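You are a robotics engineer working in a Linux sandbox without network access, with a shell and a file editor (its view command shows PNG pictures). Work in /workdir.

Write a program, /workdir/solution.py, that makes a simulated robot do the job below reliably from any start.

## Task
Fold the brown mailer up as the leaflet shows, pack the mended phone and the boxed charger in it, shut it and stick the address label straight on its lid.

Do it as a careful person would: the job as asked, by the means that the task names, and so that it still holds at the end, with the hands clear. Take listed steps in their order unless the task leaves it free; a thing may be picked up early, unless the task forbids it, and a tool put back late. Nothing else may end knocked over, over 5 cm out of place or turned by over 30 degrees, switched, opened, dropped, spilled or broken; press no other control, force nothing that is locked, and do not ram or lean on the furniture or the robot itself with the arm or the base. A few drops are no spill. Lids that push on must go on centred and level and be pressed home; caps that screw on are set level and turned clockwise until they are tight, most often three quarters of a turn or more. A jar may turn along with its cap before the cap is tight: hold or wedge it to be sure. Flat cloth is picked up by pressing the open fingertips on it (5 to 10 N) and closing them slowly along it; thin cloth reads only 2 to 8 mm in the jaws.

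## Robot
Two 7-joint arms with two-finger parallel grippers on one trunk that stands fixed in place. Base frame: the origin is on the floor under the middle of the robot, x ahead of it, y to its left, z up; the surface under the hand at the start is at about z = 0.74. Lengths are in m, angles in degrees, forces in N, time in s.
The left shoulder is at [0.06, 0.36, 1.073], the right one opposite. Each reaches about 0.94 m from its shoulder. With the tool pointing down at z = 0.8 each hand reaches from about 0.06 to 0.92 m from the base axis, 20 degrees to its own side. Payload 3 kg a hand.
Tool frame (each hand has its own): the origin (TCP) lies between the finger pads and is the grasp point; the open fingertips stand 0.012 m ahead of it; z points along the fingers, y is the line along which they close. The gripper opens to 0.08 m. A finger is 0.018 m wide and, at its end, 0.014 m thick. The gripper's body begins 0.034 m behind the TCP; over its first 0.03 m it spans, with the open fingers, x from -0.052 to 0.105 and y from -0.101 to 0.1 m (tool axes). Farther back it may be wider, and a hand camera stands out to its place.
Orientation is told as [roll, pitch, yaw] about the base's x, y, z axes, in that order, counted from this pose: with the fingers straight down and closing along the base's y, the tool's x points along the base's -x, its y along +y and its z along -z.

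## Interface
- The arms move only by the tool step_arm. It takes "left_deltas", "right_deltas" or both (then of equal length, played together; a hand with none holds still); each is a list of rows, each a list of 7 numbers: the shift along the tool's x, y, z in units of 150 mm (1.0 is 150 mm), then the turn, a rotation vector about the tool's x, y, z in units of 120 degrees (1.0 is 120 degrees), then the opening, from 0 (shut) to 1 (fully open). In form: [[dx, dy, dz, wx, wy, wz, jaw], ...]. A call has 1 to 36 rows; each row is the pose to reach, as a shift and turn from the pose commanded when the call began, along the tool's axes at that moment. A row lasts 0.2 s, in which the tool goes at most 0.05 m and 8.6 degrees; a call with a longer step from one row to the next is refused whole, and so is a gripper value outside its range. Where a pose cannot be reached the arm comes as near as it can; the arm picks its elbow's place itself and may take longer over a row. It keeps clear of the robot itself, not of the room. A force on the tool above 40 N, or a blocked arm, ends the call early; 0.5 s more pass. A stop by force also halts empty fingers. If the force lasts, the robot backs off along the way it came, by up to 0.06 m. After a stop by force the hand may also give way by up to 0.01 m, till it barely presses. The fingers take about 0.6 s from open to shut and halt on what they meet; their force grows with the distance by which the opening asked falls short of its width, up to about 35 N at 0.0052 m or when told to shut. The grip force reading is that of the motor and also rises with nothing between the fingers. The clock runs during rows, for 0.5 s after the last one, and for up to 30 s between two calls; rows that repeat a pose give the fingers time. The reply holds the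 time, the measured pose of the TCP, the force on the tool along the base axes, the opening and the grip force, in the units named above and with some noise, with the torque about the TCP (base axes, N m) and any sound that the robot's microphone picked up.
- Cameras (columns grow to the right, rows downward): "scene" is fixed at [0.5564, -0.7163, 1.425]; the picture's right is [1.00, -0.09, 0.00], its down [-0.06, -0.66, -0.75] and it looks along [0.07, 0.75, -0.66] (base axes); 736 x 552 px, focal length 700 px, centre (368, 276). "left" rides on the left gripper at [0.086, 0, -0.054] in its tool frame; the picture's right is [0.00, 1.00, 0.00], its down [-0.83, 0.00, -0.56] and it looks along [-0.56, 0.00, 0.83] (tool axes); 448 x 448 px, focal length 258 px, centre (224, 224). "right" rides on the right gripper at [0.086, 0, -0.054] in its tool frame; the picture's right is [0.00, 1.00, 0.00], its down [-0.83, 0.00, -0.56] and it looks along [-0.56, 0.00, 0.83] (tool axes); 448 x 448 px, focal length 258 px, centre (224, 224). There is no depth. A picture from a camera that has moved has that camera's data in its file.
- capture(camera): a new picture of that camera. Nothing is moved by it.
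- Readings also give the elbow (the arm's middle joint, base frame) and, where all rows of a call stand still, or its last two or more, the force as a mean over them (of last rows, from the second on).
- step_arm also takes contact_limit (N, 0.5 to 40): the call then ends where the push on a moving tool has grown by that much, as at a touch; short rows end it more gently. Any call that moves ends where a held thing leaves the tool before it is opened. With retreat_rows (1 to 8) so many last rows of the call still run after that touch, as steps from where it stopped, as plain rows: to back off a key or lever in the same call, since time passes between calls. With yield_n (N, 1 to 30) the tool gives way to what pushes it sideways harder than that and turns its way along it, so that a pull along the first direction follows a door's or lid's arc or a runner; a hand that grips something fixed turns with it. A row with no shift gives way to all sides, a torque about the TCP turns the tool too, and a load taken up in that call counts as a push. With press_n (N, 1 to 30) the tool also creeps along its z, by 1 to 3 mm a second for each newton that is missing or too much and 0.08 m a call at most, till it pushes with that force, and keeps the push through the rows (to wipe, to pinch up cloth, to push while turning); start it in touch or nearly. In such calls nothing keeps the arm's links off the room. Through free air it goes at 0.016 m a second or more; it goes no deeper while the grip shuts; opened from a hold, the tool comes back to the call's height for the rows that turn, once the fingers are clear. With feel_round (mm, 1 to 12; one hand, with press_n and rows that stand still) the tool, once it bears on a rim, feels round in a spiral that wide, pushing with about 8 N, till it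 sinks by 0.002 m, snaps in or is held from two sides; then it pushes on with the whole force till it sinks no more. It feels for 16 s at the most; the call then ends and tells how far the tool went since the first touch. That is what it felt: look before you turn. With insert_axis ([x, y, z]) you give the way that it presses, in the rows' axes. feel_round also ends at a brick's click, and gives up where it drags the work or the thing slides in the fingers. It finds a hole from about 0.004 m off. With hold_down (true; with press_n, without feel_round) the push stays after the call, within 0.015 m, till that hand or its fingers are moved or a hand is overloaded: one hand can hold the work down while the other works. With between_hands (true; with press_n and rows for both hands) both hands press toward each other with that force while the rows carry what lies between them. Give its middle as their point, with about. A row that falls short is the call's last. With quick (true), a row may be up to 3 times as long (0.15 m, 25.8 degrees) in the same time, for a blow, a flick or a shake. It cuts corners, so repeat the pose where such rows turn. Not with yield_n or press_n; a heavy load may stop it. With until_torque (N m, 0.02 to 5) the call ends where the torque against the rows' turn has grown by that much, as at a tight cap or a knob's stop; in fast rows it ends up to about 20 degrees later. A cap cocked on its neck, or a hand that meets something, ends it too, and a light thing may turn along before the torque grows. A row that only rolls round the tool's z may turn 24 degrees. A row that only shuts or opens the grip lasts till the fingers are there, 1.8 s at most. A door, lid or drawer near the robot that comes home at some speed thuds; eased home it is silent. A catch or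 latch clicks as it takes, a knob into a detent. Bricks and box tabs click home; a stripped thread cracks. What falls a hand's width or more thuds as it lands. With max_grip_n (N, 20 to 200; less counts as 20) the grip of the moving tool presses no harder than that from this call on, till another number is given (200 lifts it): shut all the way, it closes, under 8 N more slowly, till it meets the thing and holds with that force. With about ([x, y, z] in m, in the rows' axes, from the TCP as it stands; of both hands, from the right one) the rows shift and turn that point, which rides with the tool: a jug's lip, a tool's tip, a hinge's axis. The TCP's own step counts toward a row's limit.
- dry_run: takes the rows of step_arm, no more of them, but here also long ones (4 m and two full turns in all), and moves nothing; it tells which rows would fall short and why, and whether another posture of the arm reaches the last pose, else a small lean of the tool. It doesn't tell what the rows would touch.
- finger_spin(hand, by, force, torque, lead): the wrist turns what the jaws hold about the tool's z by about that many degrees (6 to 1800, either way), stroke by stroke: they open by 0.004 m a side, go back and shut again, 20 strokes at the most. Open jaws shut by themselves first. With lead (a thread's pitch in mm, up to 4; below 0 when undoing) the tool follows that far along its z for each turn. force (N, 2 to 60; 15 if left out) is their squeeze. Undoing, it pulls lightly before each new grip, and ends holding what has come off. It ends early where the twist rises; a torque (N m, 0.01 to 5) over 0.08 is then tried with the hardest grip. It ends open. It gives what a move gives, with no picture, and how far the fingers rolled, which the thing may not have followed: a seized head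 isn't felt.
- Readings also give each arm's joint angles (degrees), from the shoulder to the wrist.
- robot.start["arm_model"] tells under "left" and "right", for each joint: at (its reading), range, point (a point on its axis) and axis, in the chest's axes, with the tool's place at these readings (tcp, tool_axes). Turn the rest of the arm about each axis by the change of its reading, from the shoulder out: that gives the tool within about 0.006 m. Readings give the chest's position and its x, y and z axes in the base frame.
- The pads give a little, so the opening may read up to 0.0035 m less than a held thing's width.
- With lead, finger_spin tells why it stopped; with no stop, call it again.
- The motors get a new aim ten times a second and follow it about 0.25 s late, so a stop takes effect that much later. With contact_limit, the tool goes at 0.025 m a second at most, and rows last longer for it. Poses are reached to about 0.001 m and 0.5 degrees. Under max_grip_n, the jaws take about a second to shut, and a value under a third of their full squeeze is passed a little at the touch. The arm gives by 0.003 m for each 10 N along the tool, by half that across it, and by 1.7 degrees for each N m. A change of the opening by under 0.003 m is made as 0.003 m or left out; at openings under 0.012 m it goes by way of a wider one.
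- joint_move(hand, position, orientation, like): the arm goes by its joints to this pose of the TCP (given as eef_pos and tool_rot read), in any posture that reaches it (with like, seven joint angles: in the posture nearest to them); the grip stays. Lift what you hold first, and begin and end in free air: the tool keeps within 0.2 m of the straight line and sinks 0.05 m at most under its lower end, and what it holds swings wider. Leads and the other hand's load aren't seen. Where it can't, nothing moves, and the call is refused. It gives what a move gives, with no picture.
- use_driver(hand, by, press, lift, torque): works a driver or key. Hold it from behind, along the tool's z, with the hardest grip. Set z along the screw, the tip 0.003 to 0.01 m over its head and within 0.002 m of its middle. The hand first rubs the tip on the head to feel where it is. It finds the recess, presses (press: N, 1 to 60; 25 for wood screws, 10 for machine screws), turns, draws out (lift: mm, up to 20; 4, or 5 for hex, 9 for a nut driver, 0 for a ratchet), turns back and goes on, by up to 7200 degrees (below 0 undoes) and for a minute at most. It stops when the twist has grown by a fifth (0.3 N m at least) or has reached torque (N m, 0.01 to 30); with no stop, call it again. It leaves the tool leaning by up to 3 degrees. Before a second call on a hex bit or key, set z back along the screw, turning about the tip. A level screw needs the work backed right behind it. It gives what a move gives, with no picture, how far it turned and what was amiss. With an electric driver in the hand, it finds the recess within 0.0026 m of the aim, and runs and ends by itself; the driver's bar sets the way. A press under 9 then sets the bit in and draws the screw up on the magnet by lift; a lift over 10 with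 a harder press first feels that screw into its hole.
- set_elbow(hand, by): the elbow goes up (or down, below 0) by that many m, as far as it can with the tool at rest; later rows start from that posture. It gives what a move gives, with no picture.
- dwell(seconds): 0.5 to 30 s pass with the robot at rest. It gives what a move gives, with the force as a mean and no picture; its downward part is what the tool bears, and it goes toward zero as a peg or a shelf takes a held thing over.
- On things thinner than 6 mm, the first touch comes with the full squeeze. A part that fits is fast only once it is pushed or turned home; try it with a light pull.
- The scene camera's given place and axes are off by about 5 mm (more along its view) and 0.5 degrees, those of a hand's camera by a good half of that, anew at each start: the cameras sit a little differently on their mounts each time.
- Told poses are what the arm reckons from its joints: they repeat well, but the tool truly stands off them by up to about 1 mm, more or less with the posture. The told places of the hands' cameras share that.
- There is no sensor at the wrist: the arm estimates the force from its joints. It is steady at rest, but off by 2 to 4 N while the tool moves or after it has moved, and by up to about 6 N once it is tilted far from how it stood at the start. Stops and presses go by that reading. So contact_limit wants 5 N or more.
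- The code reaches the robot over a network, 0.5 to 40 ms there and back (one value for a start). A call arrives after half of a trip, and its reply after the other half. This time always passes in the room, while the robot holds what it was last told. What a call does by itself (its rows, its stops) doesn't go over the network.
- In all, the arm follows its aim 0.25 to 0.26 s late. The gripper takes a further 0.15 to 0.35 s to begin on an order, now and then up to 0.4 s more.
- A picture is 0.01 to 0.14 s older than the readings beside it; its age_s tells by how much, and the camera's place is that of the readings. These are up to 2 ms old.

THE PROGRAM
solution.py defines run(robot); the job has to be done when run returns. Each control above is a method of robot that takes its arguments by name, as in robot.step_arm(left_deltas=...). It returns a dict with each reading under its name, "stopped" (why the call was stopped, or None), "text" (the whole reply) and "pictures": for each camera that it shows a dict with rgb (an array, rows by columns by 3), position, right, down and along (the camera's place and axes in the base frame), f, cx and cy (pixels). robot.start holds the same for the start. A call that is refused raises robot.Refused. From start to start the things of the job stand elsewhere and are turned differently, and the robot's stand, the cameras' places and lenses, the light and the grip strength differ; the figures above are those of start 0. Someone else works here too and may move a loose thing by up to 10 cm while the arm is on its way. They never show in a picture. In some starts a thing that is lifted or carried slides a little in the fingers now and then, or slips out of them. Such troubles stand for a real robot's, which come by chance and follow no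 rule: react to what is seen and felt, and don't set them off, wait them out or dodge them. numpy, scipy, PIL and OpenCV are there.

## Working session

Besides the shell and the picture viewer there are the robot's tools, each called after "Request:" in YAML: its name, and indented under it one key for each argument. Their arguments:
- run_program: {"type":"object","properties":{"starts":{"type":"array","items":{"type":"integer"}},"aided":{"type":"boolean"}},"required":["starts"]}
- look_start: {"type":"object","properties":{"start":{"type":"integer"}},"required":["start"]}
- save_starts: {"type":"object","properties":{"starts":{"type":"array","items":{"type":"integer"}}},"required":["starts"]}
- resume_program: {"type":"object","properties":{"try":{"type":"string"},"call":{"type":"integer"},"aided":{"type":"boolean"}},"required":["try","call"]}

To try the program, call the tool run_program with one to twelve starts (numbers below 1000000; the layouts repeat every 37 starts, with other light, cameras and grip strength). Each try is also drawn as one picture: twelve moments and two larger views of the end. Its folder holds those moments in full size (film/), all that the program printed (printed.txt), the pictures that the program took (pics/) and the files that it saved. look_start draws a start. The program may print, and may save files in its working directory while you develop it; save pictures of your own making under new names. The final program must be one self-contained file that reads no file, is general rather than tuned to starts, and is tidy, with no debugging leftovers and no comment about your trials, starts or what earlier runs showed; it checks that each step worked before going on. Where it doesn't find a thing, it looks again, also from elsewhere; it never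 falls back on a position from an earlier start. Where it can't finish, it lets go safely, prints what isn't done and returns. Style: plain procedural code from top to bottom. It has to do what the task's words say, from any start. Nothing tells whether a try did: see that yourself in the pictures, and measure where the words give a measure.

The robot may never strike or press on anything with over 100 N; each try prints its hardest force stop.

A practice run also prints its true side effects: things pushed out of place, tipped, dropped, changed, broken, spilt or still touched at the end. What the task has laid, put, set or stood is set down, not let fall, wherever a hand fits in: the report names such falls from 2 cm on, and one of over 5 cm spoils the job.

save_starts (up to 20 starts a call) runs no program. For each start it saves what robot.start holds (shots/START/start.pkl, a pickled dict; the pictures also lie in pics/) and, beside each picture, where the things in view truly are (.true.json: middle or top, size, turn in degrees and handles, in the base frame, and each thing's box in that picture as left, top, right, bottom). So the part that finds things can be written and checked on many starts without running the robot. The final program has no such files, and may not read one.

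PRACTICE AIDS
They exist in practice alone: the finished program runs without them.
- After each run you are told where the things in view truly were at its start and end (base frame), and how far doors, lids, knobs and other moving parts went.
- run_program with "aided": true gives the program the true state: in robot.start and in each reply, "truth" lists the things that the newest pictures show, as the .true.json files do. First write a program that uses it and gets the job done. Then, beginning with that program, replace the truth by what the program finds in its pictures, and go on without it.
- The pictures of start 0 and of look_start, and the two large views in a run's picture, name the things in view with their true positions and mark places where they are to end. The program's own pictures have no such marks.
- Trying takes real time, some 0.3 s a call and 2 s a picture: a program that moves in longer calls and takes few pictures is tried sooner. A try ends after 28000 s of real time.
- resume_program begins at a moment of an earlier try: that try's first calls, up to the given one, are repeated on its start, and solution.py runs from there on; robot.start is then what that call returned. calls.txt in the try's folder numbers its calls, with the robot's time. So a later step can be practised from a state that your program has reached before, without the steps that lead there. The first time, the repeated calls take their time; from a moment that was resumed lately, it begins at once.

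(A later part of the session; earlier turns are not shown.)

Request:
run_program:
  starts: [200,201,202,203,204,205,206,207,208,209,210,211]

```text
start 200: the program ran to its end; ended at 1208 s after 659 calls; force stops 1, the hardest at 40 N; side effects: none; picture: runs/082_start200/film.png
truly, at the start (base frame, m): brown mailer middle [0.491, 0.018, 0.741], turned -120.0 degrees; mended phone middle [0.665, 0.235, 0.748], turned -82.0 degrees; brown mailer inside top [0.495, 0.016, 0.743], turned -120.0 degrees; boxed charger middle [0.435, 0.243, 0.749], turned 53.0 degrees; address label middle [0.542, -0.293, 0.815], turned -92.0 degrees; earpiece middle [0.485, 0.37, 0.754], turned -90.0 degrees; keypad middle [0.565, 0.37, 0.756], turned -90.0 degrees; display module middle [0.41, 0.37, 0.754], turned 90.0 degrees; parts rest middle [0.51, 0.415, 0.746], turned -90.0 degrees; label feeder middle [0.587, -0.295, 0.777], turned -92.0 degrees; front shell middle [0.585, 0.462, 0.75], turned -90.0 degrees; main board middle [0.43, 0.465, 0.754], turned -90.0 degrees; brown mailer left inner wall middle [0.584, 0.177, 0.741], turned to -0.0 degrees (shut 90.0, open 0.0); brown mailer left front ear middle [0.478, 0.153, 0.741], turned to -0.0 degrees (shut 90.0, open 0.0); brown mailer left wall top middle [0.568, 0.149, 0.741], turned to -0.0 degrees (shut 90.0, open 0.0); brown mailer right lid wing middle [0.579, -0.15, 0.741], turned to 0.0 degrees (shut 90.0, open 0.0)
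truly, at the end (base frame, m): address label middle [0.495, 0.044, 0.799], turned -93.0 degrees; brown mailer left wall top middle [0.501, 0.152, 0.8], turned to 85.8 degrees (shut 90.0, open 0.0); brown mailer right wall top middle [0.497, -0.023, 0.8], turned to 84.9 degrees (shut 90.0, open 0.0); brown mailer left lid wing middle [0.502, 0.142, 0.776], turned to 96.5 degrees (shut 90.0, open 0.0); brown mailer right lid wing middle [0.498, -0.013, 0.776], turned to 95.9 degrees (shut 90.0, open 0.0); brown mailer left outer wall middle [0.501, 0.156, 0.771], turned to 89.5 degrees (shut 90.0, open 0.0); brown mailer right outer wall middle [0.497, -0.026, 0.771], turned to 89.5 degrees (shut 90.0, open 0.0); brown mailer left inner wall middle [0.501, 0.148, 0.772], turned to 93.5 degrees (shut 90.0, open 0.0); brown mailer right inner wall middle [0.497, -0.019, 0.772], turned to 94.4 degrees (shut 90.0, open 0.0); brown mailer lid middle [0.499, 0.065, 0.797], turned to 91.5 degrees (shut 90.0, open 0.0); brown mailer front wall middle [0.447, 0.066, 0.77], turned to 89.3 degrees (shut 90.0, open 0.0); brown mailer tuck flap middle [0.45, 0.066, 0.769], turned to 88.1 degrees (shut 90.0, open 0.0); brown mailer back wall middle [0.55, 0.063, 0.771], turned to 91.2 degrees (shut 90.0, open 0.0); keypad middle [0.565, 0.37, 0.756], turned -90.0 degrees; display module middle [0.41, 0.37, 0.754], turned 90.0 degrees; label feeder middle [0.587, -0.295, 0.777], turned -92.0 degrees
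truly, parts that move: brown mailer left inner wall turns from 90 (shut) to 0 (open) degrees: -0 at the start, -0 to 154.6 on the way, 93.5 at the end; brown mailer left front ear turns from 90 (shut) to 0 (open) degrees: -0 at the start, -77 to 172 on the way, 89.5 at the end; brown mailer left wall top turns from 90 (shut) to 0 (open) degrees: -0 at the start, -0 to 89.6 on the way, 85.8 at the end; brown mailer right lid wing turns from 90 (shut) to 0 (open) degrees: 0 at the start, -1.3 to 172 on the way, 95.9 at the end; brown mailer left outer wall turns from 90 (shut) to 0 (open) degrees: -0 at the start, -0.2 to 90.5 on the way, 89.5 at the end; brown mailer front wall turns from 90 (shut) to 0 (open) degrees: 0 at the start, 0 to 162.8 on the way, 89.3 at the end; brown mailer left back ear turns from 90 (shut) to 0 (open) degrees: 0 at the start, 0 to 172 on the way, 89.5 at the end; brown mailer back wall turns from 90 (shut) to 0 (open) degrees: -0 at the start, -0.1 to 92.8 on the way, 91.2 at the end
Could not stick the label on: stopped in row 2 (right hand): the force on the tool passed its limit at 40 N (the readings are from after the stop); the commanded pose is now the measured one
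The mailer is folded, packed, shut and labelled.

start 201: the program ran to its end; ended at 1179 s after 642 calls; force stops 0; side effects: none; picture: runs/082_start201/film.png
truly, at the start (base frame, m): brown mailer middle [0.638, -0.045, 0.741], turned 170.0 degrees; mended phone middle [0.582, 0.139, 0.748], turned 95.0 degrees; brown mailer inside top [0.637, -0.049, 0.743], turned 170.0 degrees; boxed charger middle [0.761, 0.147, 0.749], turned 29.0 degrees; address label middle [0.642, -0.433, 0.815], turned -72.0 degrees; display module middle [0.51, 0.32, 0.754], turned 90.0 degrees; earpiece middle [0.585, 0.32, 0.754], turned -90.0 degrees; brown mailer tuck flap middle [0.599, -0.277, 0.741], turned to -0.0 degrees (shut 90.0, open 0.0); keypad middle [0.665, 0.32, 0.756], turned -90.0 degrees; brown mailer right lid wing middle [0.512, -0.186, 0.741], turned to 0.0 degrees (shut 90.0, open 0.0); parts rest middle [0.61, 0.365, 0.746], turned -90.0 degrees; brown mailer lid middle [0.611, -0.202, 0.741], turned to -0.0 degrees (shut 90.0, open 0.0); brown mailer right front ear middle [0.543, 0.051, 0.741], turned to -0.0 degrees (shut 90.0, open 0.0); label feeder middle [0.685, -0.419, 0.777], turned -72.0 degrees; main board middle [0.53, 0.415, 0.754], turned -90.0 degrees; brown mailer front wall middle [0.651, 0.034, 0.741], turned to 0.0 degrees (shut 90.0, open 0.0)
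truly, at the end (base frame, m): address label middle [0.532, -0.053, 0.799], turned -92.0 degrees; brown mailer right wall top middle [0.532, -0.117, 0.8], turned to 84.6 degrees (shut 90.0, open 0.0); brown mailer left wall top middle [0.538, 0.058, 0.8], turned to 84.3 degrees (shut 90.0, open 0.0); brown mailer right lid wing middle [0.533, -0.107, 0.776], turned to 95.8 degrees (shut 90.0, open 0.0); brown mailer left lid wing middle [0.539, 0.048, 0.776], turned to 95.5 degrees (shut 90.0, open 0.0); brown mailer right outer wall middle [0.532, -0.12, 0.771], turned to 89.5 degrees (shut 90.0, open 0.0); brown mailer right inner wall middle [0.532, -0.113, 0.772], turned to 94.7 degrees (shut 90.0, open 0.0); brown mailer left outer wall middle [0.538, 0.062, 0.771], turned to 89.5 degrees (shut 90.0, open 0.0); brown mailer left inner wall middle [0.538, 0.055, 0.772], turned to 94.9 degrees (shut 90.0, open 0.0); brown mailer lid middle [0.535, -0.029, 0.797], turned to 91.5 degrees (shut 90.0, open 0.0); brown mailer front wall middle [0.483, -0.027, 0.77], turned to 89.3 degrees (shut 90.0, open 0.0); brown mailer tuck flap middle [0.486, -0.028, 0.769], turned to 88.1 degrees (shut 90.0, open 0.0); brown mailer back wall middle [0.586, -0.031, 0.771], turned to 91.2 degrees (shut 90.0, open 0.0); display module middle [0.51, 0.32, 0.754], turned 90.0 degrees; keypad middle [0.665, 0.32, 0.756], turned -90.0 degrees; label feeder middle [0.685, -0.419, 0.777], turned -72.0 degrees
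truly, parts that move: brown mailer tuck flap turns from 90 (shut) to 0 (open) degrees: -0 at the start, -6.3 to 125.5 on the way, 88.1 at the end; brown mailer right lid wing turns from 90 (shut) to 0 (open) degrees: 0 at the start, -3.2 to 172 on the way, 95.8 at the end; brown mailer lid turns from 90 (shut) to 0 (open) degrees: -0 at the start, -104.4 to 91.5 on the way, 91.5 at the end; brown mailer right front ear turns from 90 (shut) to 0 (open) degrees: -0 at the start, -77.7 to 172 on the way, 89.5 at the end; brown mailer front wall turns from 90 (shut) to 0 (open) degrees: 0 at the start, 0 to 162.9 on the way, 89.3 at the end; brown mailer left lid wing turns from 90 (shut) to 0 (open) degrees: 0 at the start, 0 to 172 on the way, 95.5 at the end; brown mailer back wall turns from 90 (shut) to 0 (open) degrees: -0 at the start, -0.1 to 92.8 on the way, 91.2 at the end; brown mailer right back ear turns from 90 (shut) to 0 (open) degrees: 0 at the start, 0 to 172 on the way, 89.5 at the end
The mailer is folded, packed, shut and labelled.

start 202: the program ran to its end; ended at 1226 s after 662 calls; force stops 0; side effects: none; picture: runs/082_start202/film.png
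truly, at the start (base frame, m): brown mailer middle [0.6, -0.088, 0.742], turned 37.0 degrees; mended phone middle [0.447, 0.191, 0.748], turned 84.0 degrees; brown mailer inside top [0.598, -0.085, 0.743], turned 37.0 degrees; boxed charger middle [0.698, 0.139, 0.749], turned 164.0 degrees; address label middle [0.57, -0.398, 0.815], turned -98.0 degrees; brown mailer right lid wing middle [0.584, 0.1, 0.742], turned to 0.0 degrees (shut 90.0, open 0.0); brown mailer right back ear middle [0.64, 0.041, 0.741], turned to 0.0 degrees (shut 90.0, open 0.0); keypad middle [0.615, 0.32, 0.756], turned -90.0 degrees; earpiece middle [0.535, 0.32, 0.754], turned -90.0 degrees; brown mailer lid middle [0.504, 0.039, 0.742], turned to 0.0 degrees (shut 90.0, open 0.0); brown mailer tuck flap middle [0.459, 0.099, 0.742], turned to -0.0 degrees (shut 90.0, open 0.0); brown mailer back wall middle [0.551, -0.024, 0.741], turned to 0.0 degrees (shut 90.0, open 0.0); brown mailer right wall top middle [0.722, 0.004, 0.742], turned to 0.0 degrees (shut 90.0, open 0.0); display module middle [0.46, 0.32, 0.754], turned 90.0 degrees; brown mailer right inner wall middle [0.747, 0.023, 0.742], turned to 0.0 degrees (shut 90.0, open 0.0); brown mailer right outer wall middle [0.696, -0.016, 0.742], turned to -0.0 degrees (shut 90.0, open 0.0)
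truly, at the end (base frame, m): address label middle [0.508, -0.05, 0.799], turned -88.0 degrees; brown mailer left wall top middle [0.507, 0.061, 0.8], turned to 87.6 degrees (shut 90.0, open 0.0); brown mailer right wall top middle [0.513, -0.114, 0.8], turned to 84.5 degrees (shut 90.0, open 0.0); brown mailer left lid wing middle [0.509, 0.051, 0.776], turned to 95.8 degrees (shut 90.0, open 0.0); brown mailer right lid wing middle [0.513, -0.104, 0.776], turned to 95.9 degrees (shut 90.0, open 0.0); brown mailer left outer wall middle [0.507, 0.064, 0.771], turned to 89.5 degrees (shut 90.0, open 0.0); brown mailer left inner wall middle [0.507, 0.057, 0.772], turned to 91.7 degrees (shut 90.0, open 0.0); brown mailer right outer wall middle [0.513, -0.118, 0.771], turned to 89.5 degrees (shut 90.0, open 0.0); brown mailer right inner wall middle [0.512, -0.11, 0.772], turned to 94.8 degrees (shut 90.0, open 0.0); brown mailer lid middle [0.51, -0.027, 0.797], turned to 91.5 degrees (shut 90.0, open 0.0); brown mailer front wall middle [0.458, -0.028, 0.77], turned to 89.3 degrees (shut 90.0, open 0.0); brown mailer tuck flap middle [0.461, -0.028, 0.769], turned to 88.1 degrees (shut 90.0, open 0.0); brown mailer back wall middle [0.561, -0.025, 0.771], turned to 91.2 degrees (shut 90.0, open 0.0); display module middle [0.46, 0.32, 0.754], turned 90.0 degrees; keypad middle [0.615, 0.32, 0.756], turned -90.0 degrees; label feeder middle [0.615, -0.404, 0.777], turned -98.0 degrees
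truly, parts that move: brown mailer right lid wing turns from 90 (shut) to 0 (open) degrees: 0 at the start, -3.6 to 172 on the way, 95.9 at the end; brown mailer right back ear turns from 90 (shut) to 0 (open) degrees: 0 at the start, 0 to 172 on the way, 89.5 at the end; brown mailer lid turns from 90 (shut) to 0 (open) degrees: 0 at the start, -104.4 to 91.5 on the way, 91.5 at the end; brown mailer tuck flap turns from 90 (shut) to 0 (open) degrees: -0 at the start, -4.4 to 125.7 on the way, 88.1 at the end; brown mailer back wall turns from 90 (shut) to 0 (open) degrees: 0 at the start, -0.1 to 92.8 on the way, 91.2 at the end; brown mailer right wall top turns from 90 (shut) to 0 (open) degrees: 0 at the start, -0.3 to 89 on the way, 84.5 at the end; brown mailer right inner wall turns from 90 (shut) to 0 (open) degrees: 0 at the start, -0.4 to 154.9 on the way, 94.8 at the end; brown mailer right outer wall turns from 90 (shut) to 0 (open) degrees: -0 at the start, -0.3 to 90.6 on the way, 89.5 at the end
The mailer is folded, packed, shut and labelled.

start 203: the program ran to its end; ended at 1125 s after 626 calls; force stops 0; side effects: none; picture: runs/082_start203/film.png
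truly, at the start (base frame, m): brown mailer middle [0.549, -0.123, 0.741], turned -91.0 degrees; mended phone middle [0.53, 0.2, 0.748], turned -121.0 degrees; brown mailer inside top [0.553, -0.123, 0.743], turned -91.0 degrees; boxed charger middle [0.804, 0.152, 0.749], turned 55.0 degrees; address label middle [0.672, -0.424, 0.815], turned -76.0 degrees; brown mailer right inner wall middle [0.547, -0.307, 0.741], turned to -0.0 degrees (shut 90.0, open 0.0); brown mailer right wall top middle [0.547, -0.275, 0.741], turned to -0.0 degrees (shut 90.0, open 0.0); brown mailer right outer wall middle [0.548, -0.243, 0.741], turned to -0.0 degrees (shut 90.0, open 0.0); label feeder middle [0.715, -0.413, 0.777], turned -76.0 degrees; brown mailer right front ear middle [0.469, -0.232, 0.741], turned to -0.0 degrees (shut 90.0, open 0.0); brown mailer right back ear middle [0.627, -0.234, 0.741], turned to 0.0 degrees (shut 90.0, open 0.0); keypad middle [0.665, 0.32, 0.756], turned -90.0 degrees; earpiece middle [0.585, 0.32, 0.754], turned -90.0 degrees; brown mailer left inner wall middle [0.55, 0.061, 0.741], turned to -0.0 degrees (shut 90.0, open 0.0); brown mailer right lid wing middle [0.708, -0.225, 0.741], turned to 0.0 degrees (shut 90.0, open 0.0); display module middle [0.51, 0.32, 0.754], turned 90.0 degrees
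truly, at the end (base frame, m): brown mailer middle [0.504, -0.062, 0.781], turned -77.0 degrees; mended phone middle [0.675, 0.223, 0.748], turned -120.0 degrees; brown mailer inside top [0.508, -0.061, 0.779], turned -77.0 degrees; boxed charger middle [0.545, 0.177, 0.749], turned 92.0 degrees; address label middle [0.672, -0.424, 0.815], turned -76.0 degrees; brown mailer right wall top middle [0.569, -0.137, 0.817], turned to 86.1 degrees (shut 90.0, open 0.0); brown mailer right outer wall middle [0.547, -0.145, 0.799], turned to 89.5 degrees (shut 90.0, open 0.0); brown mailer right inner wall middle [0.546, -0.138, 0.8], turned to 93.2 degrees (shut 90.0, open 0.0); earpiece middle [0.585, 0.32, 0.754], turned -90.0 degrees; keypad middle [0.665, 0.32, 0.756], turned -90.0 degrees; display module middle [0.51, 0.32, 0.754], turned 90.0 degrees; brown mailer front wall middle [0.495, -0.064, 0.84], turned to 89.6 degrees (shut 90.0, open 0.0); label feeder middle [0.715, -0.413, 0.777], turned -76.0 degrees; parts rest middle [0.61, 0.365, 0.746], turned -90.0 degrees; main board middle [0.53, 0.415, 0.754], turned -90.0 degrees; front shell middle [0.685, 0.412, 0.75], turned -90.0 degrees
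truly, parts that move: brown mailer right inner wall turns from 90 (shut) to 0 (open) degrees: -0 at the start, -0 to 154.9 on the way, 93.2 at the end; brown mailer right wall top turns from 90 (shut) to 0 (open) degrees: -0 at the start, -0 to 89.5 on the way, 86.1 at the end; brown mailer right outer wall turns from 90 (shut) to 0 (open) degrees: -0 at the start, -0.3 to 90.6 on the way, 89.5 at the end; brown mailer right front ear turns from 90 (shut) to 0 (open) degrees: -0 at the start, -78.1 to 172 on the way, 89.4 at the end; brown mailer right back ear turns from 90 (shut) to 0 (open) degrees: 0 at the start, 0 to 172 on the way, 89.4 at the end; brown mailer left inner wall turns from 90 (shut) to 0 (open) degrees: -0 at the start, -0 to 154.7 on the way, 92 at the end; brown mailer right lid wing turns from 90 (shut) to 0 (open) degrees: 0 at the start, -3.2 to 172 on the way, 96.3 at the end; brown mailer front wall turns from 90 (shut) to 0 (open) degrees: 0 at the start, 0 to 163 on the way, 89.6 at the end
Could not make room: the phone is not in the fingers
Could not pack the charger: the charger is not in the fingers
Could not pack the charger: the mailer is not seen
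Could not pack the charger: the mailer is not seen
Could not pack the charger: the mailer is not seen
Could not pack the charger: the mailer is not seen
Could not pack the charger: the mailer is not seen
Could not pack the charger: the mailer is not seen
Could not pack the charger: the mailer is not seen
Not done: pack the charger, pack the phone, stand the lid up, shut the lid, stick the label on, press the label down

start 204: the program ran to its end; ended at 1024 s after 572 calls; force stops 0; side effects: none; picture: runs/082_start204/film.png
truly, at the start (base frame, m): brown mailer middle [0.419, -0.113, 0.741], turned -98.0 degrees; mended phone middle [0.437, 0.142, 0.748], turned -76.0 degrees; brown mailer inside top [0.423, -0.114, 0.743], turned -98.0 degrees; boxed charger middle [0.646, 0.107, 0.749], turned 30.0 degrees; address label middle [0.384, -0.476, 0.815], turned -97.0 degrees; keypad middle [0.565, 0.27, 0.756], turned -90.0 degrees; brown mailer left lid wing middle [0.59, -0.035, 0.741], turned to 0.0 degrees (shut 90.0, open 0.0); front shell middle [0.585, 0.362, 0.75], turned -90.0 degrees; brown mailer left back ear middle [0.512, -0.015, 0.741], turned to 0.0 degrees (shut 90.0, open 0.0); brown mailer right inner wall middle [0.394, -0.296, 0.741], turned to -0.0 degrees (shut 90.0, open 0.0); brown mailer right wall top middle [0.398, -0.264, 0.741], turned to -0.0 degrees (shut 90.0, open 0.0); brown mailer left inner wall middle [0.443, 0.069, 0.741], turned to 0.0 degrees (shut 90.0, open 0.0); parts rest middle [0.51, 0.315, 0.746], turned -90.0 degrees; brown mailer right outer wall middle [0.402, -0.232, 0.741], turned to -0.0 degrees (shut 90.0, open 0.0); label feeder middle [0.429, -0.482, 0.777], turned -97.0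 degrees; brown mailer right back ear middle [0.482, -0.233, 0.741], turned to 0.0 degrees (shut 90.0, open 0.0)
truly, at the end (base frame, m): brown mailer middle [0.489, -0.143, 0.782], turned -70.0 degrees; mended phone middle [0.439, 0.174, 0.748], turned -70.0 degrees; brown mailer inside top [0.493, -0.142, 0.78], turned -70.0 degrees; boxed charger middle [0.629, 0.013, 0.749], turned 29.0 degrees; address label middle [0.384, -0.476, 0.815], turned -97.0 degrees; brown mailer right wall top middle [0.563, -0.209, 0.817], turned to 86.8 degrees (shut 90.0, open 0.0); brown mailer front wall middle [0.482, -0.145, 0.841], turned to 89.6 degrees (shut 90.0, open 0.0); brown mailer right outer wall middle [0.542, -0.22, 0.8], turned to 89.5 degrees (shut 90.0, open 0.0); brown mailer right inner wall middle [0.541, -0.213, 0.8], turned to 92.5 degrees (shut 90.0, open 0.0); brown mailer right lid wing middle [0.638, -0.171, 0.789], turned to 95.6 degrees (shut 90.0, open 0.0); keypad middle [0.565, 0.27, 0.756], turned -90.0 degrees; front shell middle [0.585, 0.362, 0.75], turned -90.0 degrees; earpiece middle [0.485, 0.27, 0.754], turned -90.0 degrees; parts rest middle [0.51, 0.315, 0.746], turned -90.0 degrees; leaflet middle [0.824, 0.48, 0.873], turned -90.0 degrees; main board middle [0.43, 0.365, 0.754], turned -90.0 degrees
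truly, parts that move: brown mailer left lid wing turns from 90 (shut) to 0 (open) degrees: 0 at the start, 0 to 172 on the way, 95.2 at the end; brown mailer left back ear turns from 90 (shut) to 0 (open) degrees: 0 at the start, 0 to 172 on the way, 89.4 at the end; brown mailer right inner wall turns from 90 (shut) to 0 (open) degrees: -0 at the start, -0 to 155 on the way, 92.5 at the end; brown mailer right wall top turns from 90 (shut) to 0 (open) degrees: -0 at the start, -0 to 89.6 on the way, 86.8 at the end; brown mailer left inner wall turns from 90 (shut) to 0 (open) degrees: 0 at the start, 0 to 155 on the way, 93.7 at the end; brown mailer right outer wall turns from 90 (shut) to 0 (open) degrees: -0 at the start, -0.3 to 90.6 on the way, 89.5 at the end; brown mailer right back ear turns from 90 (shut) to 0 (open) degrees: 0 at the start, 0 to 172 on the way, 89.4 at the end; brown mailer right front ear turns from 90 (shut) to 0 (open) degrees: -0 at the start, -78 to 172 on the way, 89.4 at the end
Could not pack the charger: the charger is not in the fingers
Could not pack the charger: a finger met something beside the charger
Could not pack the charger: the mailer is not seen
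Could not pack the charger: the mailer is not seen
Could not pack the charger: the mailer is not seen
Could not pack the charger: the mailer is not seen
Could not pack the charger: the mailer is not seen
Could not pack the charger: the mailer is not seen
Not done: pack the charger, pack the phone, stand the lid up, shut the lid, stick the label on, press the label down

start 205: the program ran to its end; ended at 1251 s after 656 calls; force stops 0; side effects: none; picture: runs/082_start205/film.png
truly, at the start (base frame, m): brown mailer middle [0.6, -0.148, 0.741], turned 117.0 degrees; mended phone middle [0.465, 0.088, 0.748], turned 127.0 degrees; brown mailer inside top [0.597, -0.15, 0.743], turned 117.0 degrees; boxed charger middle [0.725, 0.044, 0.749], turned 47.0 degrees; address label middle [0.503, -0.437, 0.815], turned -89.0 degrees; label feeder middle [0.548, -0.436, 0.777], turned -89.0 degrees; brown mailer left lid wing middle [0.503, -0.309, 0.741], turned to 0.0 degrees (shut 90.0, open 0.0); brown mailer left back ear middle [0.579, -0.282, 0.741], turned to 0.0 degrees (shut 90.0, open 0.0); brown mailer lid middle [0.458, -0.219, 0.741], turned to -0.0 degrees (shut 90.0, open 0.0); brown mailer tuck flap middle [0.391, -0.253, 0.741], turned to -0.0 degrees (shut 90.0, open 0.0); brown mailer back wall middle [0.528, -0.184, 0.741], turned to -0.0 degrees (shut 90.0, open 0.0); brown mailer left outer wall middle [0.654, -0.255, 0.741], turned to -0.0 degrees (shut 90.0, open 0.0); brown mailer left wall top middle [0.669, -0.284, 0.741], turned to -0.0 degrees (shut 90.0, open 0.0); brown mailer left inner wall middle [0.683, -0.312, 0.741], turned to -0.0 degrees (shut 90.0, open 0.0); keypad middle [0.615, 0.32, 0.756],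 turned -90.0 degrees; brown mailer right lid wing middle [0.413, -0.13, 0.741], turned to 0.0 degrees (shut 90.0, open 0.0)
truly, at the end (base frame, m): address label middle [0.49, -0.04, 0.799], turned -89.0 degrees; brown mailer right wall top middle [0.493, -0.105, 0.8], turned to 86.2 degrees (shut 90.0, open 0.0); brown mailer left wall top middle [0.49, 0.07, 0.8], turned to 86.0 degrees (shut 90.0, open 0.0); brown mailer right lid wing middle [0.494, -0.095, 0.776], turned to 96.0 degrees (shut 90.0, open 0.0); brown mailer left lid wing middle [0.491, 0.06, 0.776], turned to 95.7 degrees (shut 90.0, open 0.0); brown mailer right outer wall middle [0.493, -0.108, 0.771], turned to 89.5 degrees (shut 90.0, open 0.0); brown mailer left outer wall middle [0.49, 0.074, 0.771], turned to 89.5 degrees (shut 90.0, open 0.0); brown mailer right inner wall middle [0.493, -0.101, 0.772], turned to 93.1 degrees (shut 90.0, open 0.0); brown mailer left inner wall middle [0.49, 0.067, 0.772], turned to 93.3 degrees (shut 90.0, open 0.0); brown mailer lid middle [0.492, -0.017, 0.797], turned to 91.5 degrees (shut 90.0, open 0.0); brown mailer front wall middle [0.44, -0.018, 0.77], turned to 89.3 degrees (shut 90.0, open 0.0); brown mailer tuck flap middle [0.443, -0.018, 0.769], turned to 88.1 degrees (shut 90.0, open 0.0); brown mailer back wall middle [0.542, -0.017, 0.771], turned to 91.2 degrees (shut 90.0, open 0.0); display module middle [0.46, 0.32, 0.754], turned 90.0 degrees; keypad middle [0.615, 0.32, 0.756], turned -90.0 degrees; label feeder middle [0.548, -0.436, 0.777], turned -89.0 degrees
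truly, parts that move: brown mailer left lid wing turns from 90 (shut) to 0 (open) degrees: 0 at the start, 0 to 172 on the way, 95.7 at the end; brown mailer left back ear turns from 90 (shut) to 0 (open) degrees: 0 at the start, 0 to 172 on the way, 89.5 at the end; brown mailer lid turns from 90 (shut) to 0 (open) degrees: -0 at the start, -104 to 91.5 on the way, 91.5 at the end; brown mailer tuck flap turns from 90 (shut) to 0 (open) degrees: -0 at the start, -2.1 to 125.3 on the way, 88.1 at the end; brown mailer back wall turns from 90 (shut) to 0 (open) degrees: -0 at the start, -0.2 to 92.8 on the way, 91.2 at the end; brown mailer left outer wall turns from 90 (shut) to 0 (open) degrees: -0 at the start, -0.2 to 90.5 on the way, 89.5 at the end; brown mailer left wall top turns from 90 (shut) to 0 (open) degrees: -0 at the start, -0 to 89.4 on the way, 86 at the end; brown mailer left inner wall turns from 90 (shut) to 0 (open) degrees: -0 at the start, -0 to 154.5 on the way, 93.3 at the end
The mailer is folded, packed, shut and labelled.

start 206: the program ran to its end; ended at 1309 s after 703 calls; force stops 2, the hardest at 40 N; side effects: parcel charger was dropped, not set down; boxed charger was let fall 6 cm into its place; picture: runs/082_start206/film.png
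truly, at the start (base frame, m): brown mailer middle [0.585, -0.081, 0.741], turned -100.0 degrees; mended phone middle [0.601, 0.21, 0.748], turned -7.0 degrees; brown mailer inside top [0.589, -0.082, 0.743], turned -100.0 degrees; boxed charger middle [0.777, 0.155, 0.749], turned 23.0 degrees; address label middle [0.72, -0.388, 0.815], turned -74.0 degrees; brown mailer left inner wall middle [0.617, 0.1, 0.741], turned to -0.0 degrees (shut 90.0, open 0.0); brown mailer left wall top middle [0.611, 0.069, 0.741], turned to -0.0 degrees (shut 90.0, open 0.0); brown mailer left outer wall middle [0.606, 0.037, 0.741], turned to -0.0 degrees (shut 90.0, open 0.0); brown mailer right inner wall middle [0.553, -0.262, 0.741], turned to -0.0 degrees (shut 90.0, open 0.0); brown mailer right wall top middle [0.558, -0.231, 0.741], turned to -0.0 degrees (shut 90.0, open 0.0); brown mailer left back ear middle [0.682, 0.014, 0.741], turned to 0.0 degrees (shut 90.0, open 0.0); brown mailer right outer wall middle [0.564, -0.199, 0.741], turned to -0.0 degrees (shut 90.0, open 0.0); brown mailer right back ear middle [0.644, -0.203, 0.741], turned to 0.0 degrees (shut 90.0, open 0.0); keypad middle [0.715, 0.37, 0.756], turned -90.0 degrees; earpiece middle [0.635, 0.37, 0.754], turned -90.0 degrees; brown mailer left front ear middle [0.526, 0.041, 0.741], turned to -0.0 degrees (shut 90.0, open 0.0)
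truly, at the end (base frame, m): address label middle [0.601, -0.048, 0.799], turned -90.0 degrees; brown mailer right wall top middle [0.601, -0.114, 0.8], turned to 86.2 degrees (shut 90.0, open 0.0); brown mailer left wall top middle [0.604, 0.061, 0.8], turned to 85.8 degrees (shut 90.0, open 0.0); brown mailer right lid wing middle [0.602, -0.104, 0.776], turned to 96.3 degrees (shut 90.0, open 0.0); brown mailer left lid wing middle [0.605, 0.051, 0.776], turned to 96.1 degrees (shut 90.0, open 0.0); brown mailer right outer wall middle [0.601, -0.117, 0.771], turned to 89.5 degrees (shut 90.0, open 0.0); brown mailer left outer wall middle [0.604, 0.065, 0.771], turned to 89.5 degrees (shut 90.0, open 0.0); brown mailer right inner wall middle [0.601, -0.11, 0.772], turned to 93.1 degrees (shut 90.0, open 0.0); brown mailer left inner wall middle [0.604, 0.058, 0.772], turned to 93.4 degrees (shut 90.0, open 0.0); brown mailer lid middle [0.603, -0.026, 0.797], turned to 91.5 degrees (shut 90.0, open 0.0); brown mailer front wall middle [0.551, -0.026, 0.77], turned to 89.3 degrees (shut 90.0, open 0.0); brown mailer tuck flap middle [0.554, -0.026, 0.769], turned to 88.1 degrees (shut 90.0, open 0.0); brown mailer back wall middle [0.653, -0.027, 0.771], turned to 91.2 degrees (shut 90.0, open 0.0); label feeder middle [0.763, -0.376, 0.777], turned -74.0 degrees; display module middle [0.56, 0.37, 0.754], turned 90.0 degrees; earpiece middle [0.635, 0.37, 0.754], turned -90.0 degrees
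truly, parts that move: brown mailer left inner wall turns from 90 (shut) to 0 (open) degrees: -0 at the start, -0.1 to 154.5 on the way, 93.4 at the end; brown mailer left wall top turns from 90 (shut) to 0 (open) degrees: -0 at the start, -0 to 89.3 on the way, 85.8 at the end; brown mailer left outer wall turns from 90 (shut) to 0 (open) degrees: -0 at the start, -0.2 to 90.6 on the way, 89.5 at the end; brown mailer right inner wall turns from 90 (shut) to 0 (open) degrees: -0 at the start, -0.1 to 155 on the way, 93.1 at the end; brown mailer right wall top turns from 90 (shut) to 0 (open) degrees: -0 at the start, -0 to 89.6 on the way, 86.2 at the end; brown mailer left back ear turns from 90 (shut) to 0 (open) degrees: 0 at the start, 0 to 172 on the way, 89.5 at the end; brown mailer right outer wall turns from 90 (shut) to 0 (open) degrees: -0 at the start, -0.2 to 91.3 on the way, 89.5 at the end; brown mailer right back ear turns from 90 (shut) to 0 (open) degrees: 0 at the start, 0 to 172 on the way, 89.5 at the end
Could not lift the front wall: stopped in row 8 (left hand): the force on the tool passed its limit at 40 N (the readings are from after the stop); the commanded pose is now the measured one
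Could not fold the front wall: stopped in row 10 (left hand): the force on the tool passed its limit at 40 N (the readings are from after the stop); the commanded pose is now the measured one
Could not pack the charger: the charger is not in the fingers
The mailer is folded, packed, shut and labelled.

start 207: the program ran to its end; ended at 1258 s after 684 calls; force stops 0; side effects: none; picture: runs/082_start207/film.png
truly, at the start (base frame, m): brown mailer middle [0.613, -0.18, 0.741], turned -72.0 degrees; mended phone middle [0.529, 0.141, 0.748], turned -110.0 degrees; brown mailer inside top [0.617, -0.179, 0.743], turned -72.0 degrees; boxed charger middle [0.673, 0.165, 0.749], turned 78.0 degrees; address label middle [0.496, -0.459, 0.815], turned -59.0 degrees; earpiece middle [0.585, 0.27, 0.754], turned -90.0 degrees; display module middle [0.51, 0.27, 0.754], turned 90.0 degrees; keypad middle [0.665, 0.27, 0.756], turned -90.0 degrees; parts rest middle [0.61, 0.315, 0.746], turned -90.0 degrees; brown mailer left inner wall middle [0.555, -0.006, 0.741], turned to -0.0 degrees (shut 90.0, open 0.0); main board middle [0.53, 0.365, 0.754], turned -90.0 degrees; front shell middle [0.685, 0.362, 0.75], turned -90.0 degrees; brown mailer left wall top middle [0.565, -0.035, 0.741], turned to -0.0 degrees (shut 90.0, open 0.0); brown mailer front wall middle [0.537, -0.205, 0.741], turned to 0.0 degrees (shut 90.0, open 0.0); brown mailer left back ear middle [0.653, -0.051, 0.741], turned to 0.0 degrees (shut 90.0, open 0.0); brown mailer right front ear middle [0.572, -0.309, 0.741], turned to -0.0 degrees (shut 90.0, open 0.0)
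truly, at the end (base frame, m): address label middle [0.604, -0.057, 0.799], turned -86.0 degrees; brown mailer left wall top middle [0.6, 0.052, 0.8], turned to 86.3 degrees (shut 90.0, open 0.0); brown mailer right wall top middle [0.613, -0.123, 0.8], turned to 85.9 degrees (shut 90.0, open 0.0); brown mailer right lid wing middle [0.613, -0.112, 0.776], turned to 96.4 degrees (shut 90.0, open 0.0); brown mailer left lid wing middle [0.602, 0.042, 0.776], turned to 95.7 degrees (shut 90.0, open 0.0); brown mailer left outer wall middle [0.599, 0.056, 0.771], turned to 89.5 degrees (shut 90.0, open 0.0); brown mailer right outer wall middle [0.613, -0.126, 0.771], turned to 89.5 degrees (shut 90.0, open 0.0); brown mailer right inner wall middle [0.613, -0.119, 0.772], turned to 93.3 degrees (shut 90.0, open 0.0); brown mailer left inner wall middle [0.6, 0.048, 0.772], turned to 92.9 degrees (shut 90.0, open 0.0); brown mailer lid middle [0.607, -0.035, 0.797], turned to 91.5 degrees (shut 90.0, open 0.0); brown mailer front wall middle [0.555, -0.039, 0.77], turned to 89.3 degrees (shut 90.0, open 0.0); brown mailer tuck flap middle [0.558, -0.039, 0.769], turned to 88.1 degrees (shut 90.0, open 0.0); brown mailer back wall middle [0.657, -0.031, 0.771], turned to 91.2 degrees (shut 90.0, open 0.0); keypad middle [0.665, 0.27, 0.756], turned -90.0 degrees; display module middle [0.51, 0.27, 0.754], turned 90.0 degrees; parts rest middle [0.61, 0.315, 0.746], turned -90.0 degrees
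truly, parts that move: brown mailer left inner wall turns from 90 (shut) to 0 (open) degrees: -0 at the start, -0 to 154.8 on the way, 92.9 at the end; brown mailer left wall top turns from 90 (shut) to 0 (open) degrees: -0 at the start, -0 to 89.9 on the way, 86.3 at the end; brown mailer front wall turns from 90 (shut) to 0 (open) degrees: 0 at the start, 0 to 163 on the way, 89.3 at the end; brown mailer left back ear turns from 90 (shut) to 0 (open) degrees: 0 at the start, 0 to 172 on the way, 89.5 at the end; brown mailer right front ear turns from 90 (shut) to 0 (open) degrees: -0 at the start, -78.3 to 172 on the way, 89.4 at the end; brown mailer left front ear turns from 90 (shut) to 0 (open) degrees: -0 at the start, -78.3 to 172 on the way, 89.5 at the end; brown mailer right outer wall turns from 90 (shut) to 0 (open) degrees: -0 at the start, -0.3 to 90.8 on the way, 89.5 at the end; brown mailer right wall top turns from 90 (shut) to 0 (open) degrees: -0 at the start, -0 to 90.8 on the way, 85.9 at the end
Could not make room: the charger is not in the fingers
The mailer is folded, packed, shut and labelled.

start 208: the program ran to its end; ended at 1189 s after 645 calls; force stops 0; side effects: none; picture: runs/082_start208/film.png
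truly, at the start (base frame, m): brown mailer middle [0.46, -0.088, 0.741], turned -82.0 degrees; mended phone middle [0.54, 0.131, 0.748], turned 52.0 degrees; brown mailer inside top [0.464, -0.088, 0.743], turned -82.0 degrees; boxed charger middle [0.395, 0.214, 0.749], turned 148.0 degrees; address label middle [0.597, -0.35, 0.815], turned -67.0 degrees; label feeder middle [0.639, -0.332, 0.777], turned -67.0 degrees; brown mailer right inner wall middle [0.485, -0.271, 0.741], turned to -0.0 degrees (shut 90.0, open 0.0); brown mailer right wall top middle [0.481, -0.239, 0.741], turned to -0.0 degrees (shut 90.0, open 0.0); brown mailer right back ear middle [0.553, -0.186, 0.741], turned to 0.0 degrees (shut 90.0, open 0.0); keypad middle [0.565, 0.32, 0.756], turned -90.0 degrees; brown mailer right outer wall middle [0.476, -0.207, 0.741], turned to -0.0 degrees (shut 90.0, open 0.0); brown mailer right lid wing middle [0.632, -0.166, 0.741], turned to 0.0 degrees (shut 90.0, open 0.0); earpiece middle [0.485, 0.32, 0.754], turned -90.0 degrees; front shell middle [0.585, 0.412, 0.75], turned -90.0 degrees; brown mailer right front ear middle [0.397, -0.208, 0.741], turned to -0.0 degrees (shut 90.0, open 0.0); leaflet middle [0.872, -0.195, 0.873], turned -89.0 degrees
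truly, at the end (base frame, m): address label middle [0.495, -0.014, 0.799], turned -90.0 degrees; brown mailer left wall top middle [0.497, 0.094, 0.8], turned to 86.0 degrees (shut 90.0, open 0.0); brown mailer right wall top middle [0.496, -0.081, 0.8], turned to 85.9 degrees (shut 90.0, open 0.0); brown mailer left lid wing middle [0.498, 0.084, 0.776], turned to 95.7 degrees (shut 90.0, open 0.0); brown mailer right lid wing middle [0.498, -0.07, 0.776], turned to 96.3 degrees (shut 90.0, open 0.0); brown mailer left outer wall middle [0.497, 0.098, 0.771], turned to 89.5 degrees (shut 90.0, open 0.0); brown mailer right outer wall middle [0.496, -0.084, 0.771], turned to 89.5 degrees (shut 90.0, open 0.0); brown mailer left inner wall middle [0.497, 0.091, 0.772], turned to 93.2 degrees (shut 90.0, open 0.0); brown mailer right inner wall middle [0.496, -0.077, 0.772], turned to 93.4 degrees (shut 90.0, open 0.0); brown mailer lid middle [0.497, 0.007, 0.797], turned to 91.5 degrees (shut 90.0, open 0.0); brown mailer front wall middle [0.445, 0.007, 0.77], turned to 89.3 degrees (shut 90.0, open 0.0); brown mailer tuck flap middle [0.448, 0.007, 0.769], turned to 88.1 degrees (shut 90.0, open 0.0); brown mailer back wall middle [0.548, 0.007, 0.771], turned to 91.2 degrees (shut 90.0, open 0.0); earpiece middle [0.485, 0.32, 0.754], turned -90.0 degrees; display module middle [0.41, 0.32, 0.754], turned 90.0 degrees; keypad middle [0.565, 0.32, 0.756], turned -90.0 degrees
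truly, parts that move: brown mailer right inner wall turns from 90 (shut) to 0 (open) degrees: -0 at the start, -0 to 154.8 on the way, 93.4 at the end; brown mailer right wall top turns from 90 (shut) to 0 (open) degrees: -0 at the start, -0 to 89.8 on the way, 85.9 at the end; brown mailer right back ear turns from 90 (shut) to 0 (open) degrees: 0 at the start, 0 to 172 on the way, 89.5 at the end; brown mailer right outer wall turns from 90 (shut) to 0 (open) degrees: -0 at the start, -0.3 to 90.8 on the way, 89.5 at the end; brown mailer right lid wing turns from 90 (shut) to 0 (open) degrees: 0 at the start, -3.5 to 172 on the way, 96.3 at the end; brown mailer right front ear turns from 90 (shut) to 0 (open) degrees: -0 at the start, -78.2 to 172 on the way, 89.4 at the end; brown mailer back wall turns from 90 (shut) to 0 (open) degrees: -0 at the start, -0.1 to 92.8 on the way, 91.2 at the end; brown mailer lid turns from 90 (shut) to 0 (open) degrees: -0 at the start, -104.4 to 91.5 on the way, 91.5 at the end
The mailer is folded, packed, shut and labelled.

start 209: the program ran to its end; ended at 1276 s after 690 calls; force stops 1, the hardest at 40 N; side effects: none; picture: runs/082_start209/film.png
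truly, at the start (base frame, m): brown mailer middle [0.636, -0.082, 0.741], turned 29.0 degrees; mended phone middle [0.566, 0.244, 0.748], turned -115.0 degrees; brown mailer inside top [0.635, -0.079, 0.743], turned 29.0 degrees; boxed charger middle [0.696, 0.248, 0.749], turned -21.0 degrees; address label middle [0.687, -0.35, 0.815], turned -71.0 degrees; label feeder middle [0.729, -0.335, 0.777], turned -71.0 degrees; brown mailer left front ear middle [0.58, -0.205, 0.741], turned to -0.0 degrees (shut 90.0, open 0.0); brown mailer tuck flap middle [0.521, 0.122, 0.741], turned to -0.0 degrees (shut 90.0, open 0.0); brown mailer front wall middle [0.676, -0.152, 0.741], turned to 0.0 degrees (shut 90.0, open 0.0); brown mailer lid middle [0.558, 0.057, 0.741], turned to -0.0 degrees (shut 90.0, open 0.0); brown mailer left outer wall middle [0.532, -0.141, 0.741], turned to -0.0 degrees (shut 90.0, open 0.0); brown mailer left wall top middle [0.504, -0.157, 0.741], turned to -0.0 degrees (shut 90.0, open 0.0); brown mailer right lid wing middle [0.646, 0.106, 0.741], turned to 0.0 degrees (shut 90.0, open 0.0); brown mailer left lid wing middle [0.47, 0.007, 0.741], turned to 0.0 degrees (shut 90.0, open 0.0); brown mailer left inner wall middle [0.476, -0.173, 0.741], turned to -0.0 degrees (shut 90.0, open 0.0); display module middle [0.56, 0.37, 0.754], turned 90.0 degrees
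truly, at the end (base frame, m): address label middle [0.605, -0.016, 0.799], turned -92.0 degrees; brown mailer left wall top middle [0.608, 0.094, 0.8], turned to 86.7 degrees (shut 90.0, open 0.0); brown mailer right wall top middle [0.601, -0.082, 0.8], turned to 85.2 degrees (shut 90.0, open 0.0); brown mailer left lid wing middle [0.609, 0.083, 0.776], turned to 95.8 degrees (shut 90.0, open 0.0); brown mailer right lid wing middle [0.603, -0.071, 0.776], turned to 96.4 degrees (shut 90.0, open 0.0); brown mailer left outer wall middle [0.608, 0.097, 0.771], turned to 89.5 degrees (shut 90.0, open 0.0); brown mailer left inner wall middle [0.608, 0.09, 0.772], turned to 92.6 degrees (shut 90.0, open 0.0); brown mailer right outer wall middle [0.601, -0.085, 0.771], turned to 89.5 degrees (shut 90.0, open 0.0); brown mailer right inner wall middle [0.601, -0.078, 0.772], turned to 94.0 degrees (shut 90.0, open 0.0); brown mailer lid middle [0.605, 0.006, 0.797], turned to 91.5 degrees (shut 90.0, open 0.0); brown mailer front wall middle [0.553, 0.008, 0.77], turned to 89.3 degrees (shut 90.0, open 0.0); brown mailer tuck flap middle [0.556, 0.008, 0.769], turned to 88.0 degrees (shut 90.0, open 0.0); brown mailer back wall middle [0.655, 0.004, 0.771], turned to 91.2 degrees (shut 90.0, open 0.0); label feeder middle [0.729, -0.335, 0.777], turned -71.0 degrees; display module middle [0.56, 0.37, 0.754], turned 90.0 degrees; keypad middle [0.715, 0.37, 0.756], turned -90.0 degrees
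truly, parts that move: brown mailer left front ear turns from 90 (shut) to 0 (open) degrees: -0 at the start, -78 to 172 on the way, 89.4 at the end; brown mailer tuck flap turns from 90 (shut) to 0 (open) degrees: -0 at the start, -3.6 to 125.1 on the way, 88 at the end; brown mailer front wall turns from 90 (shut) to 0 (open) degrees: 0 at the start, 0 to 162.9 on the way, 89.3 at the end; brown mailer lid turns from 90 (shut) to 0 (open) degrees: -0 at the start, -104.3 to 91.5 on the way, 91.5 at the end; brown mailer left outer wall turns from 90 (shut) to 0 (open) degrees: -0 at the start, -0.2 to 90.5 on the way, 89.5 at the end; brown mailer left wall top turns from 90 (shut) to 0 (open) degrees: -0 at the start, -0 to 90.3 on the way, 86.7 at the end; brown mailer right lid wing turns from 90 (shut) to 0 (open) degrees: 0 at the start, -3.4 to 172 on the way, 96.4 at the end; brown mailer left lid wing turns from 90 (shut) to 0 (open) degrees: 0 at the start, 0 to 172 on the way, 95.8 at the end
Could not fold the front wall: stopped in row 10 (left hand): the force on the tool passed its limit at 40 N (the readings are from after the stop); the commanded pose is now the measured one
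The mailer is folded, packed, shut and labelled.

start 210: the program ran to its end; ended at 1235 s after 657 calls; force stops 0; side effects: none; picture: runs/082_start210/film.png
truly, at the start (base frame, m): brown mailer middle [0.455, -0.011, 0.741], turned -70.0 degrees; mended phone middle [0.656, 0.228, 0.748], turned -121.0 degrees; brown mailer inside top [0.458, -0.01, 0.743], turned -70.0 degrees; boxed charger middle [0.521, 0.293, 0.749], turned 55.0 degrees; address label middle [0.446, -0.3, 0.815], turned -103.0 degrees; label feeder middle [0.49, -0.311, 0.777], turned -103.0 degrees; brown mailer right inner wall middle [0.517, -0.184, 0.741], turned to -0.0 degrees (shut 90.0, open 0.0); brown mailer right wall top middle [0.506, -0.155, 0.741], turned to -0.0 degrees (shut 90.0, open 0.0); brown mailer right outer wall middle [0.495, -0.124, 0.741], turned to -0.0 degrees (shut 90.0, open 0.0); brown mailer right back ear middle [0.566, -0.088, 0.741], turned to 0.0 degrees (shut 90.0, open 0.0); brown mailer right lid wing middle [0.639, -0.052, 0.741], turned to 0.0 degrees (shut 90.0, open 0.0); brown mailer right front ear middle [0.417, -0.141, 0.741], turned to -0.0 degrees (shut 90.0, open 0.0); leaflet middle [0.889, -0.129, 0.873], turned -99.0 degrees; brown mailer left lid wing middle [0.571, 0.137, 0.741], turned to 0.0 degrees (shut 90.0, open 0.0); brown mailer left back ear middle [0.492, 0.119, 0.741], turned to 0.0 degrees (shut 90.0, open 0.0); earpiece middle [0.535, 0.42, 0.754], turned -90.0 degrees
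truly, at the end (base frame, m): address label middle [0.521, 0.091, 0.799], turned -89.0 degrees; brown mailer right wall top middle [0.526, 0.026, 0.8], turned to 86.1 degrees (shut 90.0, open 0.0); brown mailer left wall top middle [0.524, 0.201, 0.8], turned to 85.4 degrees (shut 90.0, open 0.0); brown mailer right lid wing middle [0.527, 0.036, 0.776], turned to 96.3 degrees (shut 90.0, open 0.0); brown mailer left lid wing middle [0.525, 0.191, 0.776], turned to 95.3 degrees (shut 90.0, open 0.0); brown mailer right outer wall middle [0.526, 0.022, 0.771], turned to 89.5 degrees (shut 90.0, open 0.0); brown mailer right inner wall middle [0.526, 0.029, 0.772], turned to 93.2 degrees (shut 90.0, open 0.0); brown mailer left outer wall middle [0.524, 0.204, 0.771], turned to 89.5 degrees (shut 90.0, open 0.0); brown mailer left inner wall middle [0.524, 0.197, 0.772], turned to 93.9 degrees (shut 90.0, open 0.0); brown mailer lid middle [0.525, 0.113, 0.797], turned to 91.5 degrees (shut 90.0, open 0.0); brown mailer front wall middle [0.473, 0.113, 0.77], turned to 89.3 degrees (shut 90.0, open 0.0); brown mailer tuck flap middle [0.476, 0.113, 0.769], turned to 88.1 degrees (shut 90.0, open 0.0); brown mailer back wall middle [0.576, 0.114, 0.771], turned to 91.2 degrees (shut 90.0, open 0.0); display module middle [0.46, 0.42, 0.754], turned 90.0 degrees; keypad middle [0.615, 0.42, 0.756], turned -90.0 degrees; parts rest middle [0.56, 0.465, 0.746], turned -90.0 degrees
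truly, parts that move: brown mailer right inner wall turns from 90 (shut) to 0 (open) degrees: -0 at the start, -0 to 154.9 on the way, 93.2 at the end; brown mailer right wall top turns from 90 (shut) to 0 (open) degrees: -0 at the start, -0 to 89.7 on the way, 86.1 at the end; brown mailer right outer wall turns from 90 (shut) to 0 (open) degrees: -0 at the start, -0.3 to 90.6 on the way, 89.5 at the end; brown mailer right back ear turns from 90 (shut) to 0 (open) degrees: 0 at the start, 0 to 172 on the way, 89.5 at the end; brown mailer right lid wing turns from 90 (shut) to 0 (open) degrees: 0 at the start, -3.4 to 172 on the way, 96.3 at the end; brown mailer right front ear turns from 90 (shut) to 0 (open) degrees: -0 at the start, -78.6 to 172 on the way, 89.4 at the end; brown mailer left lid wing turns from 90 (shut) to 0 (open) degrees: 0 at the start, 0 to 172 on the way, 95.3 at the end; brown mailer left back ear turns from 90 (shut) to 0 (open) degrees: 0 at the start, 0 to 172 on the way, 89.5 at the end
The mailer is folded, packed, shut and labelled.

start 211: the program ran to its end; ended at 1215 s after 660 calls; force stops 0; side effects: none; picture: runs/082_start211/film.png
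truly, at the start (base frame, m): brown mailer middle [0.609, 0.014, 0.741], turned -64.0 degrees; mended phone middle [0.526, 0.298, 0.748], turned 122.0 degrees; brown mailer inside top [0.613, 0.016, 0.743], turned -64.0 degrees; boxed charger middle [0.661, 0.241, 0.749], turned 162.0 degrees; address label middle [0.553, -0.334, 0.815], turned -86.0 degrees; label feeder middle [0.598, -0.331, 0.777], turned -86.0 degrees; brown mailer right front ear middle [0.585, -0.119, 0.741], turned to -0.0 degrees (shut 90.0, open 0.0); brown mailer right inner wall middle [0.689, -0.151, 0.741], turned to -0.0 degrees (shut 90.0, open 0.0); brown mailer right wall top middle [0.675, -0.123, 0.741], turned to -0.0 degrees (shut 90.0, open 0.0); brown mailer right outer wall middle [0.661, -0.094, 0.741], turned to -0.0 degrees (shut 90.0, open 0.0); earpiece middle [0.635, 0.42, 0.754], turned -90.0 degrees; display module middle [0.56, 0.42, 0.754], turned 90.0 degrees; brown mailer front wall middle [0.537, -0.02, 0.741], turned to 0.0 degrees (shut 90.0, open 0.0); brown mailer right back ear middle [0.728, -0.051, 0.741], turned to 0.0 degrees (shut 90.0, open 0.0); keypad middle [0.715, 0.42, 0.756], turned -90.0 degrees; parts rest middle [0.66, 0.465, 0.746], turned -90.0 degrees
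truly, at the end (base frame, m): address label middle [0.594, 0.072, 0.799], turned -91.0 degrees; brown mailer left wall top middle [0.599, 0.18, 0.8], turned to 84.6 degrees (shut 90.0, open 0.0); brown mailer right wall top middle [0.596, 0.005, 0.8], turned to 85.5 degrees (shut 90.0, open 0.0); brown mailer left lid wing middle [0.6, 0.17, 0.776], turned to 96.0 degrees (shut 90.0, open 0.0); brown mailer right lid wing middle [0.597, 0.015, 0.776], turned to 95.7 degrees (shut 90.0, open 0.0); brown mailer left outer wall middle [0.599, 0.183, 0.771], turned to 89.5 degrees (shut 90.0, open 0.0); brown mailer left inner wall middle [0.599, 0.176, 0.772], turned to 94.7 degrees (shut 90.0, open 0.0); brown mailer right outer wall middle [0.596, 0.001, 0.771], turned to 89.5 degrees (shut 90.0, open 0.0); brown mailer right inner wall middle [0.596, 0.008, 0.772], turned to 93.8 degrees (shut 90.0, open 0.0); brown mailer lid middle [0.598, 0.092, 0.797], turned to 91.5 degrees (shut 90.0, open 0.0); brown mailer front wall middle [0.545, 0.093, 0.77], turned to 89.3 degrees (shut 90.0, open 0.0); brown mailer tuck flap middle [0.548, 0.093, 0.769], turned to 88.1 degrees (shut 90.0, open 0.0); brown mailer back wall middle [0.648, 0.091, 0.771], turned to 91.2 degrees (shut 90.0, open 0.0); display module middle [0.56, 0.42, 0.754], turned 90.0 degrees; keypad middle [0.715, 0.42, 0.756], turned -90.0 degrees; parts rest middle [0.66, 0.465, 0.746], turned -90.0 degrees
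truly, parts that move: brown mailer right front ear turns from 90 (shut) to 0 (open) degrees: -0 at the start, -77.5 to 172 on the way, 89.4 at the end; brown mailer right inner wall turns from 90 (shut) to 0 (open) degrees: -0 at the start, -0 to 154.8 on the way, 93.8 at the end; brown mailer right wall top turns from 90 (shut) to 0 (open) degrees: -0 at the start, -0 to 90 on the way, 85.5 at the end; brown mailer right outer wall turns from 90 (shut) to 0 (open) degrees: -0 at the start, -0.2 to 91.3 on the way, 89.5 at the end; brown mailer front wall turns from 90 (shut) to 0 (open) degrees: 0 at the start, 0 to 162.8 on the way, 89.3 at the end; brown mailer right back ear turns from 90 (shut) to 0 (open) degrees: 0 at the start, 0 to 172 on the way, 89.5 at the end; brown mailer left inner wall turns from 90 (shut) to 0 (open) degrees: -0 at the start, -0.1 to 154.7 on the way, 94.7 at the end; brown mailer left back ear turns from 90 (shut) to 0 (open) degrees: 0 at the start, 0 to 172 on the way, 89.5 at the end
The mailer is folded, packed, shut and labelled.
```

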